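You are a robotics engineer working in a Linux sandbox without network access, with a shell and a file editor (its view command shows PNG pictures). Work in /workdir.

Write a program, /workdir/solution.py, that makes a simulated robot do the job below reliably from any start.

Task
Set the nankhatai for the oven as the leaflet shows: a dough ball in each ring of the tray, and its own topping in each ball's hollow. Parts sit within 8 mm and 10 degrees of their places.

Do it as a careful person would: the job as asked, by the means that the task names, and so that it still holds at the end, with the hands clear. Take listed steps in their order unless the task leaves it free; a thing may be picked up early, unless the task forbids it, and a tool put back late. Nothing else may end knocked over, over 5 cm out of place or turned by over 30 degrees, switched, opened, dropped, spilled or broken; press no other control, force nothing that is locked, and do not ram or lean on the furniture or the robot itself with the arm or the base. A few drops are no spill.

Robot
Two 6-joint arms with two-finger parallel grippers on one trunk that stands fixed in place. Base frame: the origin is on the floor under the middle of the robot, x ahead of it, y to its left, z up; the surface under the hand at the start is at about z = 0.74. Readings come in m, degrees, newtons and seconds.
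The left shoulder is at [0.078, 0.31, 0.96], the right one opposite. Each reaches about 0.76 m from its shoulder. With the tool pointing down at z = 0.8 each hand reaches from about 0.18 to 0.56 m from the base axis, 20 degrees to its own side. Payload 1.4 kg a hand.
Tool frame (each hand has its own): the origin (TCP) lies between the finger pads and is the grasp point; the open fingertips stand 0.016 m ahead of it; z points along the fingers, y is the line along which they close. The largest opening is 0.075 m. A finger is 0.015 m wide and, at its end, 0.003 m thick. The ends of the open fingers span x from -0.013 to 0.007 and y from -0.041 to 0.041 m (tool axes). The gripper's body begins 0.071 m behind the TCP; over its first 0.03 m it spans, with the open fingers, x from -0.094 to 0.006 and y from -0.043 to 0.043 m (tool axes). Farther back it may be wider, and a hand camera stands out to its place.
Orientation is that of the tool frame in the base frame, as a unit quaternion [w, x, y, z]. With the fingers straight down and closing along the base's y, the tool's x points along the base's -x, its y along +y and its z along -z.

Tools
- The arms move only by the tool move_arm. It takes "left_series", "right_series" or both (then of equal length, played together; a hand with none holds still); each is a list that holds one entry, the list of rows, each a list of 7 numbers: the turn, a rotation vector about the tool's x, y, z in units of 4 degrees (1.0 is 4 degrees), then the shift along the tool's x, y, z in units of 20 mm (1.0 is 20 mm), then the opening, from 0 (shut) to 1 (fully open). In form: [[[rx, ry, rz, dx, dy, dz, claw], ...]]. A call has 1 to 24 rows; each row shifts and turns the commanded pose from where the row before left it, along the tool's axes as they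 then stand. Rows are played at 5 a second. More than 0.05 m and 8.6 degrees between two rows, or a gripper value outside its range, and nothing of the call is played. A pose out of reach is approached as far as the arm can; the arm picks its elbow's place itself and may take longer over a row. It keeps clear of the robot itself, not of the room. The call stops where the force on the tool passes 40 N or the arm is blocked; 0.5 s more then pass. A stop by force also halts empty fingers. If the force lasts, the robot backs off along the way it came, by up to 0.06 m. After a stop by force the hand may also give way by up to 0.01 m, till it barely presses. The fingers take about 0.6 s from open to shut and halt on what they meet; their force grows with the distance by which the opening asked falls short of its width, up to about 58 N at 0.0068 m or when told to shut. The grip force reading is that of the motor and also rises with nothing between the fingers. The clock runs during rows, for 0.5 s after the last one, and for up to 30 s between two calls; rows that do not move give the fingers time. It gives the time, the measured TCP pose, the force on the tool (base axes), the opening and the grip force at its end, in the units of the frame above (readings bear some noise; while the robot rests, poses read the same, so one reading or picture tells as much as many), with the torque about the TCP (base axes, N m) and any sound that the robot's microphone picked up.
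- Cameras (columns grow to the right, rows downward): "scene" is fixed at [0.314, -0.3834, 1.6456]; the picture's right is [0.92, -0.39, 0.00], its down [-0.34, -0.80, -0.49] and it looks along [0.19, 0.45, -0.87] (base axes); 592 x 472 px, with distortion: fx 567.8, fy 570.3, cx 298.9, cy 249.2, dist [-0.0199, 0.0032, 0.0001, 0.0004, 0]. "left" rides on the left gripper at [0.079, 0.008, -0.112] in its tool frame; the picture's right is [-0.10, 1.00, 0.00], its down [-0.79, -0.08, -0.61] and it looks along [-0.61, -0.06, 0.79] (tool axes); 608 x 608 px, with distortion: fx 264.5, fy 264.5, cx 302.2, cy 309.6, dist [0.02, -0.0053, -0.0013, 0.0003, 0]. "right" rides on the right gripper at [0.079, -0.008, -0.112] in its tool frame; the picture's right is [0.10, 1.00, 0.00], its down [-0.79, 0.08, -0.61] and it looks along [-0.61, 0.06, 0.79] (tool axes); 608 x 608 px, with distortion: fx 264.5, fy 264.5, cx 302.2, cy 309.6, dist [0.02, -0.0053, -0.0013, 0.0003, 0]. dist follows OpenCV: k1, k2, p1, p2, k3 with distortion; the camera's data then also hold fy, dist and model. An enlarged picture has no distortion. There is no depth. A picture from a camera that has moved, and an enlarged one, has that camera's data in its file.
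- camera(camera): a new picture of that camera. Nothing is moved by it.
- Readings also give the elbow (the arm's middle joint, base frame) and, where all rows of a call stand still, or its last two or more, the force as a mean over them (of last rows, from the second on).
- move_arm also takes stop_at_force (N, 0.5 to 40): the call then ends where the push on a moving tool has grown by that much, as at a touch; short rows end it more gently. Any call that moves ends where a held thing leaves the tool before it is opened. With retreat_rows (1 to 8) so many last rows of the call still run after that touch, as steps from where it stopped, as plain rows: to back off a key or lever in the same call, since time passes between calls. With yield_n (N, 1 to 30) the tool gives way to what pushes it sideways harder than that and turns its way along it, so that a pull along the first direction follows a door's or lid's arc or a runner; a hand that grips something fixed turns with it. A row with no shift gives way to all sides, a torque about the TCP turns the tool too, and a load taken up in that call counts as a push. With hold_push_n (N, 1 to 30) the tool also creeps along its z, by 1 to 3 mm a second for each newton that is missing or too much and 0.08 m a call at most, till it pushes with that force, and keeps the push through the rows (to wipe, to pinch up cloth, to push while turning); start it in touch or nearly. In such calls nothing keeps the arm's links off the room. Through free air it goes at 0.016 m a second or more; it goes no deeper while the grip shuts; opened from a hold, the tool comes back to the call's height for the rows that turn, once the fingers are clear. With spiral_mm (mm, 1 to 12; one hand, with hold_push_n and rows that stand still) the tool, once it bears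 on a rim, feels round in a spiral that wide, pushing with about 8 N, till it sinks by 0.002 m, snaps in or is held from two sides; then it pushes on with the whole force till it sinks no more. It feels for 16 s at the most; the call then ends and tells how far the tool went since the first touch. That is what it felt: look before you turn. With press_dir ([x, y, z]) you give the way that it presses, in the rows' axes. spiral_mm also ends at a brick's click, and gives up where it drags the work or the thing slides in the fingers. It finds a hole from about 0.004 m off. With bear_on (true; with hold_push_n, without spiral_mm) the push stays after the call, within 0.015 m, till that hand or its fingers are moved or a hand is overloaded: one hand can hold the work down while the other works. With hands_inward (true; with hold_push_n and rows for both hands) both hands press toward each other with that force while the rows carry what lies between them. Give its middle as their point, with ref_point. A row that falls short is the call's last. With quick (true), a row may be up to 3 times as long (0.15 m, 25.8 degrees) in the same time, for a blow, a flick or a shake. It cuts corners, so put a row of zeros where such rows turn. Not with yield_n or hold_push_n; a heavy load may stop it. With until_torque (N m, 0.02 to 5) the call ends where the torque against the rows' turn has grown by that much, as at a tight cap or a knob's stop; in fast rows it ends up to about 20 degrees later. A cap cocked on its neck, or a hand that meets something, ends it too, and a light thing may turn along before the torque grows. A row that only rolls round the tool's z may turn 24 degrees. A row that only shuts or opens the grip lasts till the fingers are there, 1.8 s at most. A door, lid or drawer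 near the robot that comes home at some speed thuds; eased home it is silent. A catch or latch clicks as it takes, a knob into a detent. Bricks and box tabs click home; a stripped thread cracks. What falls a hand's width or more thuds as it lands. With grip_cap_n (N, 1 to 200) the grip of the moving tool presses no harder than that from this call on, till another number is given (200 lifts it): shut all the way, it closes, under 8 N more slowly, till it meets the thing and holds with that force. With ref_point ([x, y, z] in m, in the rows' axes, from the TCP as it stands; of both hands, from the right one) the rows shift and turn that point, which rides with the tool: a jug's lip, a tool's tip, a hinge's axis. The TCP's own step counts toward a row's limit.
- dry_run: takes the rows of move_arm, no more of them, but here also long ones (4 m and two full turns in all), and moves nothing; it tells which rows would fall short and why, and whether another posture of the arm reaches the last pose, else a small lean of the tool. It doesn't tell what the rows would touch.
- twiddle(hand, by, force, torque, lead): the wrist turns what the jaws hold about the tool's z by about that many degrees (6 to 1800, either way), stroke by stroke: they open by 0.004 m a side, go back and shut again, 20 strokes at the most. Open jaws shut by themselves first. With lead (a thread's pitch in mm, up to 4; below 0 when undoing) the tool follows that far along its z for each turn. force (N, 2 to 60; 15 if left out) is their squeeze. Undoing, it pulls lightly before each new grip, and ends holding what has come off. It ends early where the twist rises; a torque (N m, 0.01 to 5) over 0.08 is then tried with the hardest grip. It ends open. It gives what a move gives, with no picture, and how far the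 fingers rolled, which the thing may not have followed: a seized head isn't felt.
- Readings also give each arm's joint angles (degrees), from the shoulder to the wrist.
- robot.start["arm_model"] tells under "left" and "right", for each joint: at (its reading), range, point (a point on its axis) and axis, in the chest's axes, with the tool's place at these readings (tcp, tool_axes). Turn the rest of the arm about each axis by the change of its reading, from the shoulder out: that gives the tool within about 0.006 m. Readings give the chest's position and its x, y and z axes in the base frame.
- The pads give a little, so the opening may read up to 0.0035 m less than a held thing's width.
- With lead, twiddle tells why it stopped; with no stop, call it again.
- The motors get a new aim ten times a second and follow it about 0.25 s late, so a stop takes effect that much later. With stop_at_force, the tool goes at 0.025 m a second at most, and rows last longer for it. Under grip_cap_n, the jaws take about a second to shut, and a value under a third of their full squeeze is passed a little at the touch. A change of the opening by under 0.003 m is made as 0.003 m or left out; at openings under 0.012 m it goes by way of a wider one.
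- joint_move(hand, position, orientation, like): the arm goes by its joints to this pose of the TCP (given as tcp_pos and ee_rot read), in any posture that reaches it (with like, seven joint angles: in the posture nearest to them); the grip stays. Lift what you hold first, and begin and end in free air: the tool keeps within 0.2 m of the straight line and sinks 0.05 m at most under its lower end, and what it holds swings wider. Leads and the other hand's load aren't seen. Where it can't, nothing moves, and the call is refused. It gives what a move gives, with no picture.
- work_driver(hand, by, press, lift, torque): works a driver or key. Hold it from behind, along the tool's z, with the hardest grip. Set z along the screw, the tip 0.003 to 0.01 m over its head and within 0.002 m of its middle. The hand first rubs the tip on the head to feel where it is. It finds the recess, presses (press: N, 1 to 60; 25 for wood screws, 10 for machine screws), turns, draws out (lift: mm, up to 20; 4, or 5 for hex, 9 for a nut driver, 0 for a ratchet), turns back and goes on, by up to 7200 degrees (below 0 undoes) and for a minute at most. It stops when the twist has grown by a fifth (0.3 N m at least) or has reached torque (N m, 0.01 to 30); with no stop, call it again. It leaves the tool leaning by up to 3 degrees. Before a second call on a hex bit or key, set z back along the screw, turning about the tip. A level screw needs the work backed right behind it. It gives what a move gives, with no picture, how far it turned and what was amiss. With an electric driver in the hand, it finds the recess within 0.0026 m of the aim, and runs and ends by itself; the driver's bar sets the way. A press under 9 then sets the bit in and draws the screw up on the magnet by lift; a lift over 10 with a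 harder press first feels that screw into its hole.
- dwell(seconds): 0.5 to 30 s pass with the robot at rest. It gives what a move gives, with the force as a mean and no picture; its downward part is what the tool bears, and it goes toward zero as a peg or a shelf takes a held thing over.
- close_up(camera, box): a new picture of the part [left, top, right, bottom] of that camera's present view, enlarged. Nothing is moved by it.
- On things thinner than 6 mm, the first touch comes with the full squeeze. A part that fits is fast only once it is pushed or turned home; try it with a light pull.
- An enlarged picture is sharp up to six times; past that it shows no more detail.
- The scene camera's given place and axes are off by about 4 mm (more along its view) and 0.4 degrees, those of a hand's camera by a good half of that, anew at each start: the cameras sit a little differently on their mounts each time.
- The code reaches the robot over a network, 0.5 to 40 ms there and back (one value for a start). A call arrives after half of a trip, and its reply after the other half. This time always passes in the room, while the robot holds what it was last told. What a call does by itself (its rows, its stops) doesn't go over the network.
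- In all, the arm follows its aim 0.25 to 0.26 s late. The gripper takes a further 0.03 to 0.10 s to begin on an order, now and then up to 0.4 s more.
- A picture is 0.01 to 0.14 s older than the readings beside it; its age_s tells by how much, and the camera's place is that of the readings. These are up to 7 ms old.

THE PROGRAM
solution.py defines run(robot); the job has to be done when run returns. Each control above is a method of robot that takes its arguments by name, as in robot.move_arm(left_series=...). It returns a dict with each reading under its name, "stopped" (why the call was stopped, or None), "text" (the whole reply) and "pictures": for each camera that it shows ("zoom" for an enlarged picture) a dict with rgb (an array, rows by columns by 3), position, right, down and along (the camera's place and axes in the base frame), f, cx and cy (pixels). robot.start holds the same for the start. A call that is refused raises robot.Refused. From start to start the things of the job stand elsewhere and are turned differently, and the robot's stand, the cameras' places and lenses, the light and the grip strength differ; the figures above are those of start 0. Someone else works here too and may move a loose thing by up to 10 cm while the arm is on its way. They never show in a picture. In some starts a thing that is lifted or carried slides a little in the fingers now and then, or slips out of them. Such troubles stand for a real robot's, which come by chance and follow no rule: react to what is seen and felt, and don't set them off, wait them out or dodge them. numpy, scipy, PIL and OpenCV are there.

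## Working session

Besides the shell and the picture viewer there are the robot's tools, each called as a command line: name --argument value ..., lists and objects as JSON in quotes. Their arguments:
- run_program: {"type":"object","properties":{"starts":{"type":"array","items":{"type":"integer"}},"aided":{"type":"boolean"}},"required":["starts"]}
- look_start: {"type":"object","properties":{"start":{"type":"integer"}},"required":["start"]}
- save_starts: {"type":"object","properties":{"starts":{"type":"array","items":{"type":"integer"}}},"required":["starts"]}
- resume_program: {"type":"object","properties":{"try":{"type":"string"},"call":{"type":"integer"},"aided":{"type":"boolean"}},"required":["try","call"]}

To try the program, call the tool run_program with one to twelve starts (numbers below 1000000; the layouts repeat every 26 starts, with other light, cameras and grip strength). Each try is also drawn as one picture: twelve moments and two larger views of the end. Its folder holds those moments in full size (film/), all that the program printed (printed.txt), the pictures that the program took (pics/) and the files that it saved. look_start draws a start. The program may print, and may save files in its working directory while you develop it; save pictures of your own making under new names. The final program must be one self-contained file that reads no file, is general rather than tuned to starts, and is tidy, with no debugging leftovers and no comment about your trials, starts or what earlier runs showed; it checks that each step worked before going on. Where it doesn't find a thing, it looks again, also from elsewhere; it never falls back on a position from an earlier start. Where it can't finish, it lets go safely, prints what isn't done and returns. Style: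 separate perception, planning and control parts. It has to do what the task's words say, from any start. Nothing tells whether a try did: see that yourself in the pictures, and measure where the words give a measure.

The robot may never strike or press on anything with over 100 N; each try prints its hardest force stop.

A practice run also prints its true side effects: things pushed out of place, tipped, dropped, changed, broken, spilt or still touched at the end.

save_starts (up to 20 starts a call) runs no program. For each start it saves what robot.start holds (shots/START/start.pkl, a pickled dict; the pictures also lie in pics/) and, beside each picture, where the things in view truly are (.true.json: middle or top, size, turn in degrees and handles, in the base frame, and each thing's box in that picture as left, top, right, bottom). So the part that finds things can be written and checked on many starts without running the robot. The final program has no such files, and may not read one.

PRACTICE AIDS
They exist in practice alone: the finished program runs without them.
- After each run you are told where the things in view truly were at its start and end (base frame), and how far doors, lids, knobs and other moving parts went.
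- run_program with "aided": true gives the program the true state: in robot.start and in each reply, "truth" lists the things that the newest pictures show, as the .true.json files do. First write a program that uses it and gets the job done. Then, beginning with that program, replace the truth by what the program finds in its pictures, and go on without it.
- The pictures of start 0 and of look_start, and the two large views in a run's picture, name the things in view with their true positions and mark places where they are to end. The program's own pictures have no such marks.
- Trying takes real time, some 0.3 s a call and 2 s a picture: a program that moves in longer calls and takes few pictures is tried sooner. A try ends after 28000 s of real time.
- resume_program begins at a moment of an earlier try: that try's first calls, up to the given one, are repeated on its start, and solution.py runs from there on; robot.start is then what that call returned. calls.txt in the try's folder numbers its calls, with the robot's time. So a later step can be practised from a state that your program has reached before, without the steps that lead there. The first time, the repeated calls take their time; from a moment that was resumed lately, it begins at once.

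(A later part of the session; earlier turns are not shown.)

```bash
cd /workdir; cat src/a_base.py src/b_shapes.py src/c_model.py src/g_control.py
```

```text
"""Sets nankhatai for the oven: a dough ball in each ring of the tray, then a topping in each hollow.

Parts, in order: geometry and known shapes, arm model, perception, planning, control, the job.
Lengths are in metres and angles in radians; poses are 4 x 4 matrices in the base frame.
"""
from dataclasses import dataclass, replace
from functools import cache

import cv2
import numpy as np
from scipy.optimize import least_squares
from scipy.spatial import cKDTree
from scipy.spatial.transform import Rotation

MM = 0.001
DEG = np.pi / 180
UP = np.array([0.0, 0.0, 1.0])


# ======================================================================================
# Geometry
# ======================================================================================

def turn(axis, angle):
    """Rotation matrices about one coordinate axis."""
    i, j = [(1, 2), (2, 0), (0, 1)][axis]
    matrix = np.zeros(np.shape(angle) + (3, 3))
    matrix[..., axis, axis] = 1
    matrix[..., i, i] = matrix[..., j, j] = np.cos(angle)
    matrix[..., j, i] = np.sin(angle)
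    matrix[..., i, j] = -np.sin(angle)
    return matrix


def spin(vector):
    """Rotation matrices of rotation vectors."""
    vector = np.array(vector, float)
    return Rotation.from_rotvec(vector.reshape(-1, 3)).as_matrix().reshape(vector.shape + (3,))


def rotation_between(start, end):
    """Rotation vectors (base axes) that turn the poses `start` into the poses `end`."""
    relative = end[..., :3, :3] @ np.swapaxes(start[..., :3, :3], -1, -2)
    return Rotation.from_matrix(relative.reshape(-1, 3, 3)).as_rotvec().reshape(relative.shape[:-1])


def frame(rotation=np.eye(3), position=(0.0, 0.0, 0.0)):
    pose = np.zeros(np.broadcast_shapes(np.shape(rotation)[:-2], np.shape(position)[:-1]) + (4, 4))
    pose[..., :3, :3], pose[..., :3, 3], pose[..., 3, 3] = rotation, position, 1
    return pose


def inverse(pose):
    back = np.swapaxes(pose[..., :3, :3], -1, -2)
    return frame(back, -(back @ pose[..., :3, 3:])[..., 0])


def apply(pose, points):
    """Points of a pose's frame in the outer frame: many points for each pose, or one point."""
    points = np.asarray(points, float)
    if points.ndim == 1:
        return pose[..., :3, :3] @ points + pose[..., :3, 3]
    offset = pose[:3, 3] if pose.ndim == 2 else pose[..., None, :3, 3]
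    return points @ np.swapaxes(pose[..., :3, :3], -1, -2) + offset


def shifted(pose, offset):
    return frame(pose[..., :3, :3], pose[..., :3, 3] + offset)


def nudged(pose, change):
    """The pose shifted by change[:3] and turned about its own origin by change[3:], in base axes."""
    return frame(spin(change[3:]) @ pose[:3, :3], pose[:3, 3] + change[:3])


def difference(start, end):
    """The six numbers by which `nudged` takes `start` to `end`."""
    return np.concatenate([end[..., :3, 3] - start[..., :3, 3], rotation_between(start, end)], -1)


def length(vectors):
    return np.linalg.norm(vectors, axis=-1)


def unit(vectors):
    return vectors / np.maximum(length(vectors), 1e-12)[..., None]


def heading(angle):
    return np.stack([np.cos(angle), np.sin(angle), np.zeros_like(angle)], -1)


def bearing(vector):
    return np.arctan2(vector[..., 1], vector[..., 0])


def wrap(angle, period=2 * np.pi):
    return (angle + period / 2) % period - period / 2


def tilt(pose):
    return np.arccos(np.clip(pose[..., 2, 2], -1, 1))


def at_height(eye, point, z):
    """Where the ray from an eye through a point is at this height."""
    return eye + (point - eye) * (z - eye[2]) / (point[2] - eye[2])


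def combinations(*values):
    """Every combination of the given values, as one flat array for each argument."""
    return [grid.ravel() for grid in np.meshgrid(*values, indexing="ij")]


def hand_rotation(yaw, pitch, roll=0.0):
    """Fingers down, leaning toward the heading `yaw` by `pitch`; `roll` slopes the closing line."""
    return turn(2, yaw) @ turn(0, roll) @ turn(1, -np.asarray(pitch)) @ np.diag([-1.0, 1.0, -1.0])



# ======================================================================================
# Known shapes, and what the leaflet asks for
# ======================================================================================

TABLE_Z, LINER_Z, BOARD_Z, RIM_Z, CLUTTER_Z = 0.740, 0.744, 0.748, 0.753, 0.785
TRAY_SIZE, LINER_SIZE = np.array([0.29, 0.24]), np.array([0.2644, 0.2152])
RING_RADIUS = 0.0249
# Ring centres in the tray's frame, far row first; x runs along the rows, to the right.
RINGS = np.array([[0.08505 * column, 0.06805 * row, 0.0] for row in (1, 0, -1) for column in (-1, 0, 1)])
# The leaflet's steps: what goes into which row. Nuts lie along the row, narrow end to the right.
ROWS = {"cardamom": 0, "rose": 1, "cocoa": 2, "almond": 0, "cherry": 1, "pistachio": 2}
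MOST_SHIFT, MOST_TURN = 8 * MM, 10 * DEG


@dataclass(eq=False)
class Shape:
    """A part as a stack of level rings round its middle, right way up; x points to a nut's narrow end."""

    rings: np.ndarray           # ring, corner, coordinate
    is_round: bool
    grip_axes: list             # lines along which it can be pinched, each with the angle it may be off by

    def __post_init__(self):
        self.corners = self.rings.reshape(-1, 3)
        self.radius = length(self.corners).max()
        self.height = np.ptp(self.corners[:, 2])
        levels, areas = self.rings.mean(1), self.rings[..., :2].var(1).sum(1)
        self.centre_of_mass = np.average(levels, 0, areas * np.convolve(np.diff(levels[:, 2]), [1, 1]))
        closed = np.concatenate([self.rings[:1] * [0, 0, 1], self.rings, self.rings[-1:] * [0, 0, 1]])
        closed = np.concatenate([closed, closed[:, :1]], 1)
        self.skin = cv2.resize(closed, (20 * int(self.radius / MM), 24 * len(closed))).reshape(-1, 3)
        self.dots = np.vstack([self.corners, self.skin[::len(self.skin) // 200 | 1]])


def turned_rings(profile, corners):
    spokes = heading(np.linspace(0, 2 * np.pi, corners, endpoint=False))
    return MM * np.array([radius * spokes + z * UP for radius, z in profile])


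def nut_rings(size, taper):
    x, y, _ = heading(np.linspace(0, 2 * np.pi, 20, endpoint=False)).T
    y = y * (1 - taper * x)
    levels = [(0.54, -1), (0.868, -0.69), (1, -0.19), (0.932, 0.4), (0.652, 0.836), (0.24, 1)]
    return MM * np.array(size) / 2 * [np.column_stack([s * x, s * y / y.max(), z + 0 * x]) for s, z in levels]


ALL_ROUND = [(axis, 4 * DEG) for axis in heading(np.linspace(0, np.pi, 24, endpoint=False))]
NUT_AXES = [(np.eye(3)[0], 8 * DEG), (np.eye(3)[1], 8 * DEG), (np.eye(3)[2], 8 * DEG)]
BALL = Shape(turned_rings([(17, -8.5), (19.7, -6.7), (20.7, -2.65), (20.3, 2.35), (18.5, 6.4), (15.9, 8.5),
                           (12.5, 5.5)], 48), True, ALL_ROUND)
HOLLOW_FLOOR = 5.5 * MM * UP
CHERRY = Shape(turned_rings([(6.9, -7), (9, -3.95), (9, 1.05), (6.35, 5.55), (2.25, 7)], 24),
               True, ALL_ROUND + 4 * [(UP, 4 * DEG)])
# The cherry's two sharp edges: radius, height, and how steeply the faces on either side of it look up.
CHERRY_CREASES = [(6.9 * MM, -7 * MM, -90 * DEG, -35 * DEG), (6.35 * MM, 5.55 * MM, 30 * DEG, 71 * DEG)]
SHAPES = {"cardamom": BALL, "rose": BALL, "cocoa": BALL, "cherry": CHERRY,
          "almond": Shape(nut_rings((23.4, 13.85, 8.9), 0.28), False, NUT_AXES),
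          "pistachio": Shape(nut_rings((20.2, 11.45, 10.0), 0.105), False, NUT_AXES)}

# Each material's colours, as a stretch of (log red/green, log green/blue) counted from the liner's.
TINTS = {"liner": [(-0.01, -0.02), (0.03, 0.04)], "wood": [(0.04, -0.02), (0.15, 0.18)],
         "grey": [(-0.14, -0.27), (-0.04, -0.11)], "blue": [(-0.47, -0.55), (-0.32, -0.47)],
         "cardamom": [(-0.10, 0.05), (0.03, 0.30)], "rose": [(0.17, -0.30), (0.36, -0.29)],
         "cocoa": [(0.13, -0.11), (0.30, 0.12)], "almond": [(0.29, 0.12), (0.39, 0.40)],
         "cherry": [(0.60, -0.20), (1.60, -0.33)], "pistachio": [(-0.17, 0.36), (-0.27, 0.75)]}
BROWNS = {"almond", "cocoa"}    # their colours overlap, so size tells them apart

# ======================================================================================
# Arm model
# ======================================================================================

JOINT_LIMITS = DEG * np.array([[-148, -88, 2, -88, 2, -118], [173, 118, 175, 88, 178, 118]])
SHOULDER_OFFSET, UPPER_ARM, FOREARM, FOREARM_OFFSET, WRIST_LINK = 0.02, 0.264, 0.245, 0.06, 0.0741
WRIST_TO_TOOL = np.array([0.044, 0.0, 0.1663])
LEAST_ELBOW = 33 * DEG      # with a straighter elbow the hand is no longer where it is read
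GEAR_PLAY = 0.16 * DEG
OPEN = 0.075
FINGERTIP = np.array([0.0, 0.0, 0.016])
NO_LOAD = np.zeros((0, 3))      # a load is given by points of it in the tool's frame
CAMERA_MOUNTS = {"left": frame(spin([-0.4963, -0.5472, 1.6009]), [0.0798, 0.0078, -0.1131]),
                 "right": frame(spin([-0.5336, -0.4834, 1.4151]), [0.0793, -0.0076, -0.1114])}

# What the readings may be wrong by, as (expected, spread): joint zeros, sag per N m, gear play,
# slack that gravity takes up, the camera's mount and the arm's foot.
ARM_ERRORS = {
    "zero": (np.zeros(6), DEG * np.array([1.5, 2, 2, 3, 2, 3])),
    "sag": (DEG * np.array([0, 0.04, 0.02, 0.24, 0.22, 0]), DEG * np.array([0, 0.03, 0.05, 0.15, 0.2, 0])),
    "play": (DEG * np.array([-0.15, -0.05, 0, -0.01, -0.04, -0.03]), DEG * np.full(6, 0.04)),
    "slack": (DEG * np.array([0, 0, 0, 0.11, 0.11, 0]), DEG * np.array([0, 0, 0, 0.05, 0.05, 0])),
    "mount": (np.zeros(6), np.r_[[4 * MM] * 3, [0.3 * DEG] * 3]),
    "foot": (np.zeros(6), np.r_[[15 * MM] * 3, [1.5 * DEG] * 3]),
}


class ArmModel:
    """Kinematics of one arm, with the errors of its readings as far as they have been measured."""

    def __init__(self, side):
        self.side = side
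        self.sign = -1 if side == "left" else 1
        self.foot = np.array([0.06, -0.3 * self.sign, 0.96])
        self.nominal_mount = CAMERA_MOUNTS[side]
        self.sightings = []
        self._set_errors(np.zeros(6 * len(ARM_ERRORS)))

    def forward(self, joints):
        """The tool's pose of an arm without errors."""
        swing, upper = self.sign * joints[..., 0], joints[..., 1]
        fore = upper + joints[..., 2]
        wrist = fore + joints[..., 3]
        out = (SHOULDER_OFFSET + UPPER_ARM * np.sin(upper) + FOREARM * np.sin(fore)
               - FOREARM_OFFSET * np.cos(fore) + WRIST_LINK * np.sin(wrist))
        up = (UPPER_ARM * np.cos(upper) + FOREARM * np.cos(fore) + FOREARM_OFFSET * np.sin(fore)
              + WRIST_LINK * np.cos(wrist))
        rotation = (turn(2, swing) @ turn(1, wrist) @ turn(0, self.sign * (joints[..., 4] - np.pi / 2))
                    @ turn(2, self.sign * joints[..., 5]))
        centre = self.foot + np.stack([out * np.cos(swing), out * np.sin(swing), up], -1)
        return frame(rotation, centre + rotation @ WRIST_TO_TOOL)

    def backward(self, pose, least_elbow=0.0):
        """Joints of an arm without errors; for a pose that is too far, those that come nearest."""
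        centre = apply(pose, -WRIST_TO_TOOL) - self.foot
        swing = bearing(centre)
        local = turn(2, -swing) @ pose[..., :3, :3]
        wrist = np.arctan2(local[..., 0, 2], local[..., 2, 2]) % (2 * np.pi)
        out = length(centre[..., :2]) - SHOULDER_OFFSET - WRIST_LINK * np.sin(wrist)
        up = centre[..., 2] - WRIST_LINK * np.cos(wrist)
        link, crook = np.hypot(FOREARM, FOREARM_OFFSET), np.arctan2(FOREARM_OFFSET, FOREARM)
        bend = np.arccos(np.clip((out ** 2 + up ** 2 - UPPER_ARM ** 2 - link ** 2) / (2 * UPPER_ARM * link), -1, 1))
        bend = np.maximum(bend, least_elbow - crook)
        upper = np.arctan2(out, up) - np.arctan2(link * np.sin(bend), UPPER_ARM + link * np.cos(bend))
        return np.stack([self.sign * swing, upper, bend + crook, wrist - upper - bend - crook,
                         np.pi / 2 - self.sign * np.arcsin(np.clip(local[..., 1, 2], -1, 1)),
                         self.sign * np.arctan2(local[..., 1, 0], local[..., 1, 1])], -1)

    def tool_pose(self, joints, play):
        """Where the fingers really are when these joints are read."""
        return self._base @ self.forward(joints + self._joint_errors(joints, play))

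    def camera_pose(self, joints, play):
        return self.tool_pose(joints, play) @ self.mount

    def joints_for(self, pose, play=0.0):
        """The joint readings at which the fingers really have this pose."""
        real = self.backward(inverse(self._base) @ pose, 22 * DEG)
        joints = real - self._joint_errors(real, play)
        return real - self._joint_errors(joints, play)

    def reach_margin(self, pose):
        """By what angle the arm stays inside its ranges at this pose; negative if it cannot get there."""
        real, read = self.backward(pose), self.joints_for(pose)
        ranges = np.minimum(np.minimum(real, read) - JOINT_LIMITS[0], JOINT_LIMITS[1] - np.maximum(real, read))
        return np.minimum(ranges.min(-1) - 3 * DEG,
                          np.minimum(real[..., 2] - LEAST_ELBOW, read[..., 2] - LEAST_ELBOW + 7 * DEG))

    def learn(self, joints, play, camera, covariance):
        """Refits the errors to one more sighting: a camera pose that was measured at these joints."""
        covariance = covariance + np.diag(np.r_[[0.25 * MM] * 3, [0.04 * DEG] * 3] ** 2)
        self.sightings.append((joints, play, camera, np.linalg.inv(np.linalg.cholesky(covariance))))
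        joints, play, cameras, weights = map(np.array, zip(*self.sightings))

        def misfit(errors):
            self._set_errors(errors)
            off = (weights @ difference(self.camera_pose(joints, play), cameras)[..., None])[..., 0]
            size = np.maximum((off ** 2).sum(1, keepdims=True) / 30, 1e-9)
            return np.r_[(off * np.sqrt(np.log1p(size) / size if len(off) > 6 else 1)).ravel(), errors]

        self._set_errors(least_squares(misfit, self._errors, max_nfev=30).x)

    def _set_errors(self, errors):
        self._errors = errors
        self._error = {name: expected + spread * values
                       for (name, (expected, spread)), values in zip(ARM_ERRORS.items(), errors.reshape(-1, 6))}
        at_foot = frame(position=self.foot)
        self._base = nudged(at_foot, self._error["foot"]) @ inverse(at_foot)
        self.mount = nudged(self.nominal_mount, self._error["mount"])

    def _joint_errors(self, joints, play):
        upper, fore, wrist = np.moveaxis(np.cumsum(joints[..., 1:4], -1), -1, 0)
        torque = np.zeros_like(joints)
        torque[..., 4] = -0.65 * np.cos(joints[..., 4]) * np.cos(wrist)
        torque[..., 3] = (1.06 + 0.65 * np.sin(joints[..., 4])) * np.sin(wrist)
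        torque[..., 2] = torque[..., 3] + 20.1 * (FOREARM * np.sin(fore) - FOREARM_OFFSET * np.cos(fore))
        torque[..., 1] = torque[..., 2] + 31.9 * UPPER_ARM * np.sin(upper)
        error = self._error
        return error["zero"] + error["sag"] * torque + error["play"] * play + error["slack"] * np.tanh(torque / 0.06)



# ======================================================================================
# Control
# ======================================================================================

ROW_TURN, ROW_SHIFT, MOST_ROWS = 4 * DEG, 20 * MM, 24
JOINT_FRICTION = DEG * np.array([0.2, 0.7, 0.35, 0.25, 0.28, 0.22])     # by how much a sliding joint trails its aim
LAST_STRETCH = DEG * np.array([0, 1.5, -1.6, 0.95, 0, 0])       # a short way down on which no lifting joint sticks
GRIP_FORCE = 4.0        # well under what dents the dough


class Blocked(Exception):
    """The robot stopped a move."""


class Arm:
    """Moves one arm so that its fingers really get where they are sent, and works its camera."""

    def __init__(self, robot, side):
        self.robot, self.side = robot, side
        self.model = ArmModel(side)
        self.play = np.zeros(6)             # which side of its gear play each joint lies on
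        self.way = np.zeros(6)              # which way each joint was last driven
        self.droop = np.zeros(6)            # reading less aim, apart from friction
        self.claw = 1.0
        self.load = NO_LOAD
        self.cast = None
        self.joints = None
        self._lens = Picture(robot.start["pictures"][side])
        self._read(robot.start)
        self.aim = self.joints

    @property
    def pose(self):
        return self.model.tool_pose(self.joints, self.play)

    @property
    def camera_pose(self):
        return self.model.camera_pose(self.joints, self.play)

    def picture(self):
        return Picture(self.robot.camera(camera=self.side)["pictures"][self.side], self.camera_pose, self.cast)

    def view(self):
        return TableView(self.picture(), self.model.mount, self.opening, self.load)

    def close_up(self, centre, radius):
        """An enlarged picture of a ball-shaped part of the room, as far as that is in view."""
        self._lens.pose = self.camera_pose
        pixels = self._lens.project(centre + radius * np.vstack([np.eye(3), -np.eye(3)]))
        middle, size = self._lens.project(centre), self._lens.rgb.shape[0]
        half = np.clip(abs(pixels - middle).max(), size / 12, size / 2)
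        middle = np.clip(middle, half, size - half)
        box = [int(edge) for edge in np.r_[middle - half, middle + half]]
        return Picture(self.robot.close_up(camera=self.side, box=box)["pictures"]["zoom"], self.camera_pose, self.cast)

    def set_opening(self, opening):
        """Opens the fingers so far; 0 shuts them gently on what lies between them."""
        self.claw = float(np.clip(opening / OPEN, 0, 1))
        for _ in range(4):
            before = self.opening
            self._send([self.aim] * 2, grip_cap_n=GRIP_FORCE)
            if abs(self.opening - opening) < MM or abs(self.opening - before) < 0.3 * MM:
                break

    def travel(self, goal, terrain, opening=None):
        """Goes to a pose over everything on the table, and changes the opening on the way."""
        points = hand_points(self.opening, self.load)
        if opening is not None:
            self.claw = float(min(opening / OPEN, 1))
            points = np.vstack([points, finger_points(opening)])
        self._follow(plan_travel(self.model, self.pose, goal, terrain, points))

    def rise(self, terrain):
        """Goes straight up until the hand is free to travel."""
        goal = hover_over(self.pose, terrain, hand_points(self.opening, self.load))
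        self._follow(plan_glide(self.model, self.pose, goal, self.play), still=0)

    def settle(self, goal, sideways, above, below):
        """Brings the fingertips down to a pose, again and again until they are within slowly widening bounds."""
        target = apply(goal, FINGERTIP)
        for slack in np.linspace(1, 2, 8):
            joints = self.model.joints_for(goal, self.play)
            if abs(joints[0] - self.joints[0]) < 0.3 * DEG:     # the wrist makes small steps sideways better
                joints[0] = self.joints[0]
            tips = apply(self.model.tool_pose(joints + 1e-4 * np.eye(6) * [0, 1, 1, 1, 1, 0], self.play), FINGERTIP)
            slopes = (tips - tips[0]).T / 1e-4
            steer = np.linalg.pinv(slopes, 0.01)
            joints = joints + steer @ (target - tips[0])
            stretch = LAST_STRETCH - steer @ (slopes @ LAST_STRETCH + 6 * MM * UP)
            path = plan_glide(self.model, self.pose, self.model.tool_pose(joints - stretch, self.play), self.play)
            self._follow([*path[:-1], joints - stretch, joints - stretch, joints - stretch / 2, joints])
            miss = (apply(self.pose, FINGERTIP) - target) / slack
            if length(miss[:2]) < sideways and -below < miss[2] < above:
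                return True
        return False

    def _follow(self, path, still=2):
        """Drives the joint readings along a path, aiming ahead of each by its friction."""
        before, aim, aims = self.joints, self.aim, []
        driven = np.zeros(6, bool)
        for joints in path:
            moving = abs(joints - before) > 0.06 * DEG
            self.way = np.where(moving, np.sign(joints - before), self.way)
            aim = np.where(moving, joints - self.droop + JOINT_FRICTION * self.way, aim)
            before, driven = np.where(moving, joints, before), driven | moving
            aims.append(aim)
        self._send(aims + [aim] * still)
        self.droop = self.droop + (0.35 if still else 0) * driven * (self.joints - before)

    def _send(self, aims, **options):
        """Plays the rows that take the robot's commanded pose through the poses of these joint aims."""
        rows, pose = [], self.model.forward(self.aim)
        for goal in self.model.forward(np.array(aims)):
            extent = difference(pose, goal)
            parts = int(max(length(extent[:3]) / 0.045, length(extent[3:]) / (8 * DEG))) + 1
            for _ in range(parts):
                shift, twist = (extent / parts).reshape(2, 3) @ pose[:3, :3]
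                rows.append([*map(float, twist / ROW_TURN), *map(float, shift / ROW_SHIFT), self.claw])
                pose = nudged(pose, extent / parts)
        for first in range(0, len(rows), MOST_ROWS):
            reply = self.robot.move_arm(**{self.side + "_series": [rows[first:first + MOST_ROWS]]}, **options)
            self._read(reply)
            if reply["stopped"]:
                self.aim = self.joints
                raise Blocked(reply["stopped"])
        self.aim = aims[-1]

    def _read(self, reply):
        """Takes in a reply; the tool's pose refines the coarsely rounded joint angles."""
        joints = DEG * np.array(reply[self.side + "_joint angles"], float)[[0, 1, 3, 4, 5, 6]]
        w, *xyz = reply[self.side + "_ee_rot"]
        read = frame(Rotation.from_quat([*xyz, w]).as_matrix(), reply[self.side + "_tcp_pos"])
        pose, weights = self.model.forward(joints), np.array([5, 5, 5, 0.8, 0.8, 0.8])
        slopes = (difference(pose, self.model.forward(joints + 1e-4 * np.eye(6))) * weights).T / 1e-4
        joints = joints + np.linalg.solve(slopes.T @ slopes + np.eye(6), slopes.T @ (difference(pose, read) * weights))
        if self.joints is not None:
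            self.play = np.clip(self.play + (joints - self.joints) / GEAR_PLAY, -1, 1)
        self.joints, self.opening = joints, reply[self.side + "_grip_width"]
```

```bash
cd /workdir; cat src/h_job.py
```

```text
# ======================================================================================
# The job
# ======================================================================================

RESTS = {"left": frame(hand_rotation(35 * DEG, 0), [0.25, 0.45, 0.88]),
         "right": frame(hand_rotation(-5 * DEG, 0), [0.28, -0.32, 0.88])}
CALIBRATION_VIEWS = 10
CLEAR_LEAD = 10         # of a fit that leaves no doubt about how a part lies


class Unfinished(Exception):
    """The job cannot go on."""


class TrayMoved(Exception):
    """The tray is no longer where it was measured."""


class Scout:
    """Moves the cameras about to find out where things are. One arm is out at a time; the other rests."""

    def __init__(self, robot):
        self.robot = robot
        self.rng = np.random.default_rng(0)
        self.arms = {side: Arm(robot, side) for side in RESTS}
        self.out = set(RESTS)
        self.unknown_terrain = Terrain(CLUTTER_Z + 5 * MM)
        self.world = None

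    def terrain(self):
        return self.world.terrain() if self.world else self.unknown_terrain

    def park(self, keep=None):
        for side in sorted(self.out - {keep}):
            self.arms[side].travel(RESTS[side], self.terrain(), OPEN)
            self.out.discard(side)

    def arm(self, side):
        self.park(keep=side)
        self.out.add(side)
        return self.arms[side]

    def arm_near(self, point):
        return self.arm(min(self.arms, key=lambda side: length(point - self.arms[side].model.foot) - 0.08 * (side in self.out)))

    def look_over(self, arm, centre, radius, terrain):
        """Takes the camera to where it looks down on a patch of the table, if there is such a place."""
        loaded = len(arm.load) > 0
        pose = plan_overview(arm.model, arm.joints, centre, radius, terrain, self.rng, arm.opening if loaded else OPEN, arm.load)
        if pose is not None:
            arm.travel(pose, terrain, None if loaded else OPEN)

    def locate_tray(self):
        """The tray's pose, from the scene camera if that sees it, else from a hand."""
        self.park()
        for side in (None, None, "left", "right"):
            if side:
                self.look_over(self.arm(side), np.array([0.52, 0.13, LINER_Z]), 0.22, self.unknown_terrain)
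            picture = self.arms[side].picture() if side else Picture(self.robot.camera(camera="scene")["pictures"]["scene"])
            tray = find_tray(picture)
            if tray is not None:
                return tray
        raise Unfinished("the tray was not found")

    def calibrate(self, arm, tray):
        """Measures the errors of an arm's readings, and its camera's colour cast, on the rings of the tray."""
        model, tints = arm.model, []
        for _ in range(2 * CALIBRATION_VIEWS):
            pose = plan_calibration_view(model, arm.joints, tray, self.unknown_terrain, self.rng)
            if pose is None:
                continue
            arm.travel(pose, self.unknown_terrain, OPEN)
            picture = arm.picture()
            sighting = sight_camera(picture, tray)
            if sighting:
                model.learn(arm.joints, arm.play, *sighting)
                picture.pose, centres = sighting[0], apply(tray, RINGS)
                seen = in_sight(model.mount, apply(inverse(arm.pose), centres))
                tints += list(tint(picture.sample(centres[None])[0, seen]))
            if len(model.sightings) == CALIBRATION_VIEWS:
                arm.cast = np.median(tints, 0)
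                return
        raise Unfinished(f"the {arm.side} camera did not see the tray's rings")

    def prepare(self):
        """Calibrates both arms on a tray that stays where it is meanwhile, and surveys the table."""
        tray = self.locate_tray()
        for _ in range(3):
            for side in self.arms:
                self.arms[side].model = ArmModel(side)
                self.calibrate(self.arm(side), tray)
            before, tray = tray, self.locate_tray()
            if is_same_tray(tray, before):
                return self.survey(before)
        raise Unfinished("the tray does not stay in its place")

    def survey(self, tray, wide=False):
        """Looks over the tray and the boards beside it, or over all the table in reach, and maps what is there."""
        across = np.arange(0.66, -0.45, -0.13) if wide else tray[1, 3] + np.array([0.37, 0.21, 0.0, -0.2, -0.34])
        ahead = np.array([0.3, 0.45, 0.6]) + self.rng.uniform(-0.03, 0.03) if wide else np.array([0.4, 0.61])
        views = []
        for number, y in enumerate(across):
            for x in ahead[::(-1) ** number]:
                centre = np.array([x, y, BOARD_Z])
                arm = self.arm_near(centre)
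                self.look_over(arm, centre, 0.12, self.unknown_terrain)
                views.append(arm.view())
        world = self.world or World()
        world.arrange(tray, *map_table(views, tray))
        world.mirages.clear()
        world.observe(*views)
        self.world = world

    def inspect(self, part):
        """Measures a part from close by and from several sides. One that is not there is forgotten."""
        arm, outlines, ways, fit = self.arm_near(part.centre), [], [], None
        part.exact = False
        for look in range(5):
            pose = plan_close_look(arm.model, arm.joints, part, ways, self.world, self.rng)
            if pose is None:
                continue
            arm.travel(pose, self.terrain(), OPEN)
            ways.append(unit(arm.camera_pose[:3, 3] - part.centre))
            outline = self.outline(arm, part.kind, part.centre)
            if look == 0 or outline is None:
                self.world.observe(arm.view())
                if part not in self.world.parts:
                    return
            if outline is None:
                continue
            outlines.append(outline)
            if len(outlines) > 1:
                trial = fit_part(part.shape, outlines[-3:], part.pose)
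                if trial.matches:
                    fit, eye = trial, outline.eye
                    if fit.lead > CLEAR_LEAD:
                        break
        if fit:
            self.world.record(part, fit.pose, eye)
        else:
            self.world.parts.remove(part)
            self.world.mirages.append(part)

    @staticmethod
    def outline(arm, kind, centre):
        return trace_outline(arm.close_up(centre, SHAPES[kind].radius + 10 * MM), kind, centre)

    def remeasure(self, arm, part):
        """Where a measured part shows from the camera's present place; None if it is not as it was."""
        outline = self.outline(arm, part.kind, part.centre)
        fit = outline and fit_part(part.shape, [outline], part.pose, np.r_[[1.5 * MM] * 3, [1.5 * DEG] * 3])
        if fit and fit.matches and length(fit.pose[:3, 3] - part.centre) < 3.5 * MM:
            return frame(part.pose[:3, :3], fit.pose[:3, 3])
        return None

    def review(self):
        """Looks once more at every part on the tray, and measures anew whatever has changed."""
        for ring in range(len(RINGS)):
            centre = apply(self.world.tray, RINGS[ring])
            parts = [part for part in self.world.parts if length((part.centre - centre)[:2]) < RING_RADIUS]
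            if parts:
                arm = self.arm_near(centre)
                pose = plan_close_look(arm.model, arm.joints, parts[-1], [], self.world, self.rng)
                if pose is not None:
                    arm.travel(pose, self.terrain(), OPEN)
                for part in [part for part in parts if not part.exact or self.remeasure(arm, part) is None]:
                    if part in self.world.parts:
                        self.inspect(part)


class Transfer:
    """Carries out one move of a part, and checks each stage of it."""

    def __init__(self, scout, part, move):
        self.scout, self.world, self.part, self.move = scout, scout.world, part, move
        self.arm = scout.arm(move.side)
        self.source = None      # the tool's pose at which the part was taken

    def run(self):
        """Whether the part was taken and set down. In any case the hand ends empty and clear of the table."""
        try:
            if self.take() and self.bring():
                self.set_down()
                return True
        except Blocked as stop:
            print(f"the {self.arm.side} arm was stopped while moving a piece of {self.part.kind}: {stop}")
        finally:
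            self.back_out()
        return False

    def take(self):
        arm, part, grasp, terrain = self.arm, self.part, self.move.grasp, self.world.terrain()
        arm.travel(hover_over(part.pose @ grasp.holds, terrain, hand_points(grasp.openings)), terrain, grasp.openings)
        seen = self.scout.remeasure(arm, part)
        part.exact = False
        if seen is None:
            return False
        bound = (1.5 if part.shape is BALL else 0.8) * MM
        if not arm.settle(seen @ grasp.holds, max(bound, MM), bound, 1.2 * MM):
            return False
        arm.set_opening(0.0)
        if abs(arm.opening - grasp.widths) > 3.5 * MM:
            return False
        self.source = arm.pose
        self.world.parts.remove(part)
        line = self.source[:3, 1]
        self.hold(shifted(seen, line * (line @ (self.source[:3, 3] - seen[:3, 3]))))
        self.measure_hold(np.r_[[1.5 * MM] * 2, 0.5 * MM, [1.5 * DEG] * 2, 6 * DEG])
        arm.rise(self.world.terrain())
        return self.is_held()

    def hold(self, pose):
        self.move = replace(self.move, grasp=replace(self.move.grasp, holds=inverse(pose) @ self.arm.pose))
        self.arm.load = apply(inverse(self.move.grasp.holds), self.part.shape.dots)

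    def held_pose(self):
        return self.arm.pose @ inverse(self.move.grasp.holds)

    def is_held(self):
        return self.source is not None and self.arm.opening > 5 * MM

    def measure_hold(self, spread):
        """Measures how the part sits in the fingers: nearly as expected, or else slid."""
        expected = self.held_pose()
        outline = self.scout.outline(self.arm, self.part.kind, expected[:3, 3])
        for trial in (spread, np.r_[[4 * MM] * 3, [20 * DEG] * 3]) if outline else ():
            fit = fit_part(self.part.shape, [outline], expected, trial)
            if fit.matches:
                return self.hold(fit.pose)

    def bring(self):
        """Carries the part to just over where it is to be let go, and sees that this place is as expected."""
        arm, world = self.arm, self.world
        for _ in range(4):
            self.scout.look_over(arm, self.move.setting[:3, 3], 0.06, world.terrain())
            view = arm.view()
            self.check_tray(view.picture)
            world.observe(view)
            if not self.adapt():
                return False
            aim, terrain = self.move.setting[:3, 3], world.terrain()
            arm.travel(hover_over(self.move.release, terrain, hand_points(arm.opening, arm.load)), terrain)
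            self.measure_hold(np.r_[[0.7 * MM] * 3, [1 * DEG] * 3])
            if not self.adapt():
                return False
            if length(self.move.release[:3, 3] - arm.pose[:3, 3] + 0.02 * UP) < 0.03:
                return True
        return False

    def check_tray(self, picture):
        if self.move.ring is not None and self.part.shape is BALL:
            tray = find_tray(picture, self.world.tray, 2.5)
            if tray is not None and not is_same_tray(tray, self.world.tray):
                raise TrayMoved

    def adapt(self):
        move = self.is_held() and adapt_move(self.arm.model, self.world, self.part, self.move, self.scout.rng)
        self.move = move or self.move
        return bool(move)

    def set_down(self):
        sideways = 4 * MM if self.move.ring is None else 1.5 * MM if self.part.shape is BALL else MM
        self.arm.settle(self.move.release, sideways, 1.2 * MM, DROP)
        self.part.placings += self.move.ring is not None
        self.let_go()

    def let_go(self):
        if self.is_held():
            self.part.pose = self.held_pose()
            self.world.parts.append(self.part)
        self.source, self.arm.load = None, NO_LOAD
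        self.arm.set_opening(max(self.arm.opening, self.move.grasp.widths) + 2 * RELEASE_GAP)

    def back_out(self):
        """Puts a part that is still held back where it was, and lifts the open hand."""
        arm, terrain = self.arm, self.world.terrain()
        if self.is_held():
            arm.travel(hover_over(self.source, terrain, hand_points(arm.opening, arm.load)), terrain)
            arm.settle(shifted(self.source, DROP * UP), 1.5 * MM, 1.2 * MM, DROP)
        if arm.claw == 0:
            self.let_go()
        arm.rise(self.world.terrain())


class Job:
    def __init__(self, robot):
        self.scout = Scout(robot)

    @property
    def world(self):
        return self.scout.world

    def run(self):
        self.scout.prepare()
        for _ in range(4):
            try:
                for kind in ROWS:
                    self.fill_row(kind)
                self.scout.review()
            except TrayMoved:
                self.scout.survey(self.scout.locate_tray())
                self.scout.review()
            if not self.missing():
                return

    def missing(self):
        """How many parts of each kind are not in their places."""
        counts = {kind: 3 - len(self.world.places(kind)) + len(self.world.open_places(kind)) if self.world else 3 for kind in ROWS}
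        return {kind: count for kind, count in counts.items() if count}

    def fill_row(self, kind):
        """Does one step of the leaflet."""
        world, searches = self.world, 0
        for _ in range(70):
            places = world.open_places(kind)
            if not places:
                return
            loose = [part for part in world.parts if part.kind == kind and part.failures < 6 and world.ring_of(part) is None]
            if not loose:
                if searches == 2:
                    return
                self.scout.survey(world.tray, wide=searches > 0)
                searches += 1
                continue
            part = min(loose, key=lambda part: (part.score < 0.8, part.failures // 2, not part.exact, part.centre[0]))
            if part.exact:
                self.advance(part, places)
            else:
                self.scout.inspect(part)

    def advance(self, part, places):
        """Takes a part one move nearer to one of these places, or clears the way for that."""
        world, models = self.world, [arm.model for arm in self.scout.arms.values()]
        move = plan_move(models, world, part, places, self.scout.rng)
        if move is None or not Transfer(self.scout, part, move).run():
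            part.failures += 1
        if move and part in world.parts:
            self.scout.inspect(part)


def run(robot):
    job = Job(robot)
    try:
        job.run()
    except (Unfinished, Blocked, robot.Refused) as reason:
        print(f"stopped early: {reason}")
    job.scout.park()
    missing = job.missing()
    print("not in place: " + ", ".join(f"{count} {kind}" for kind, count in missing.items()) if missing else "all parts are in place")
```

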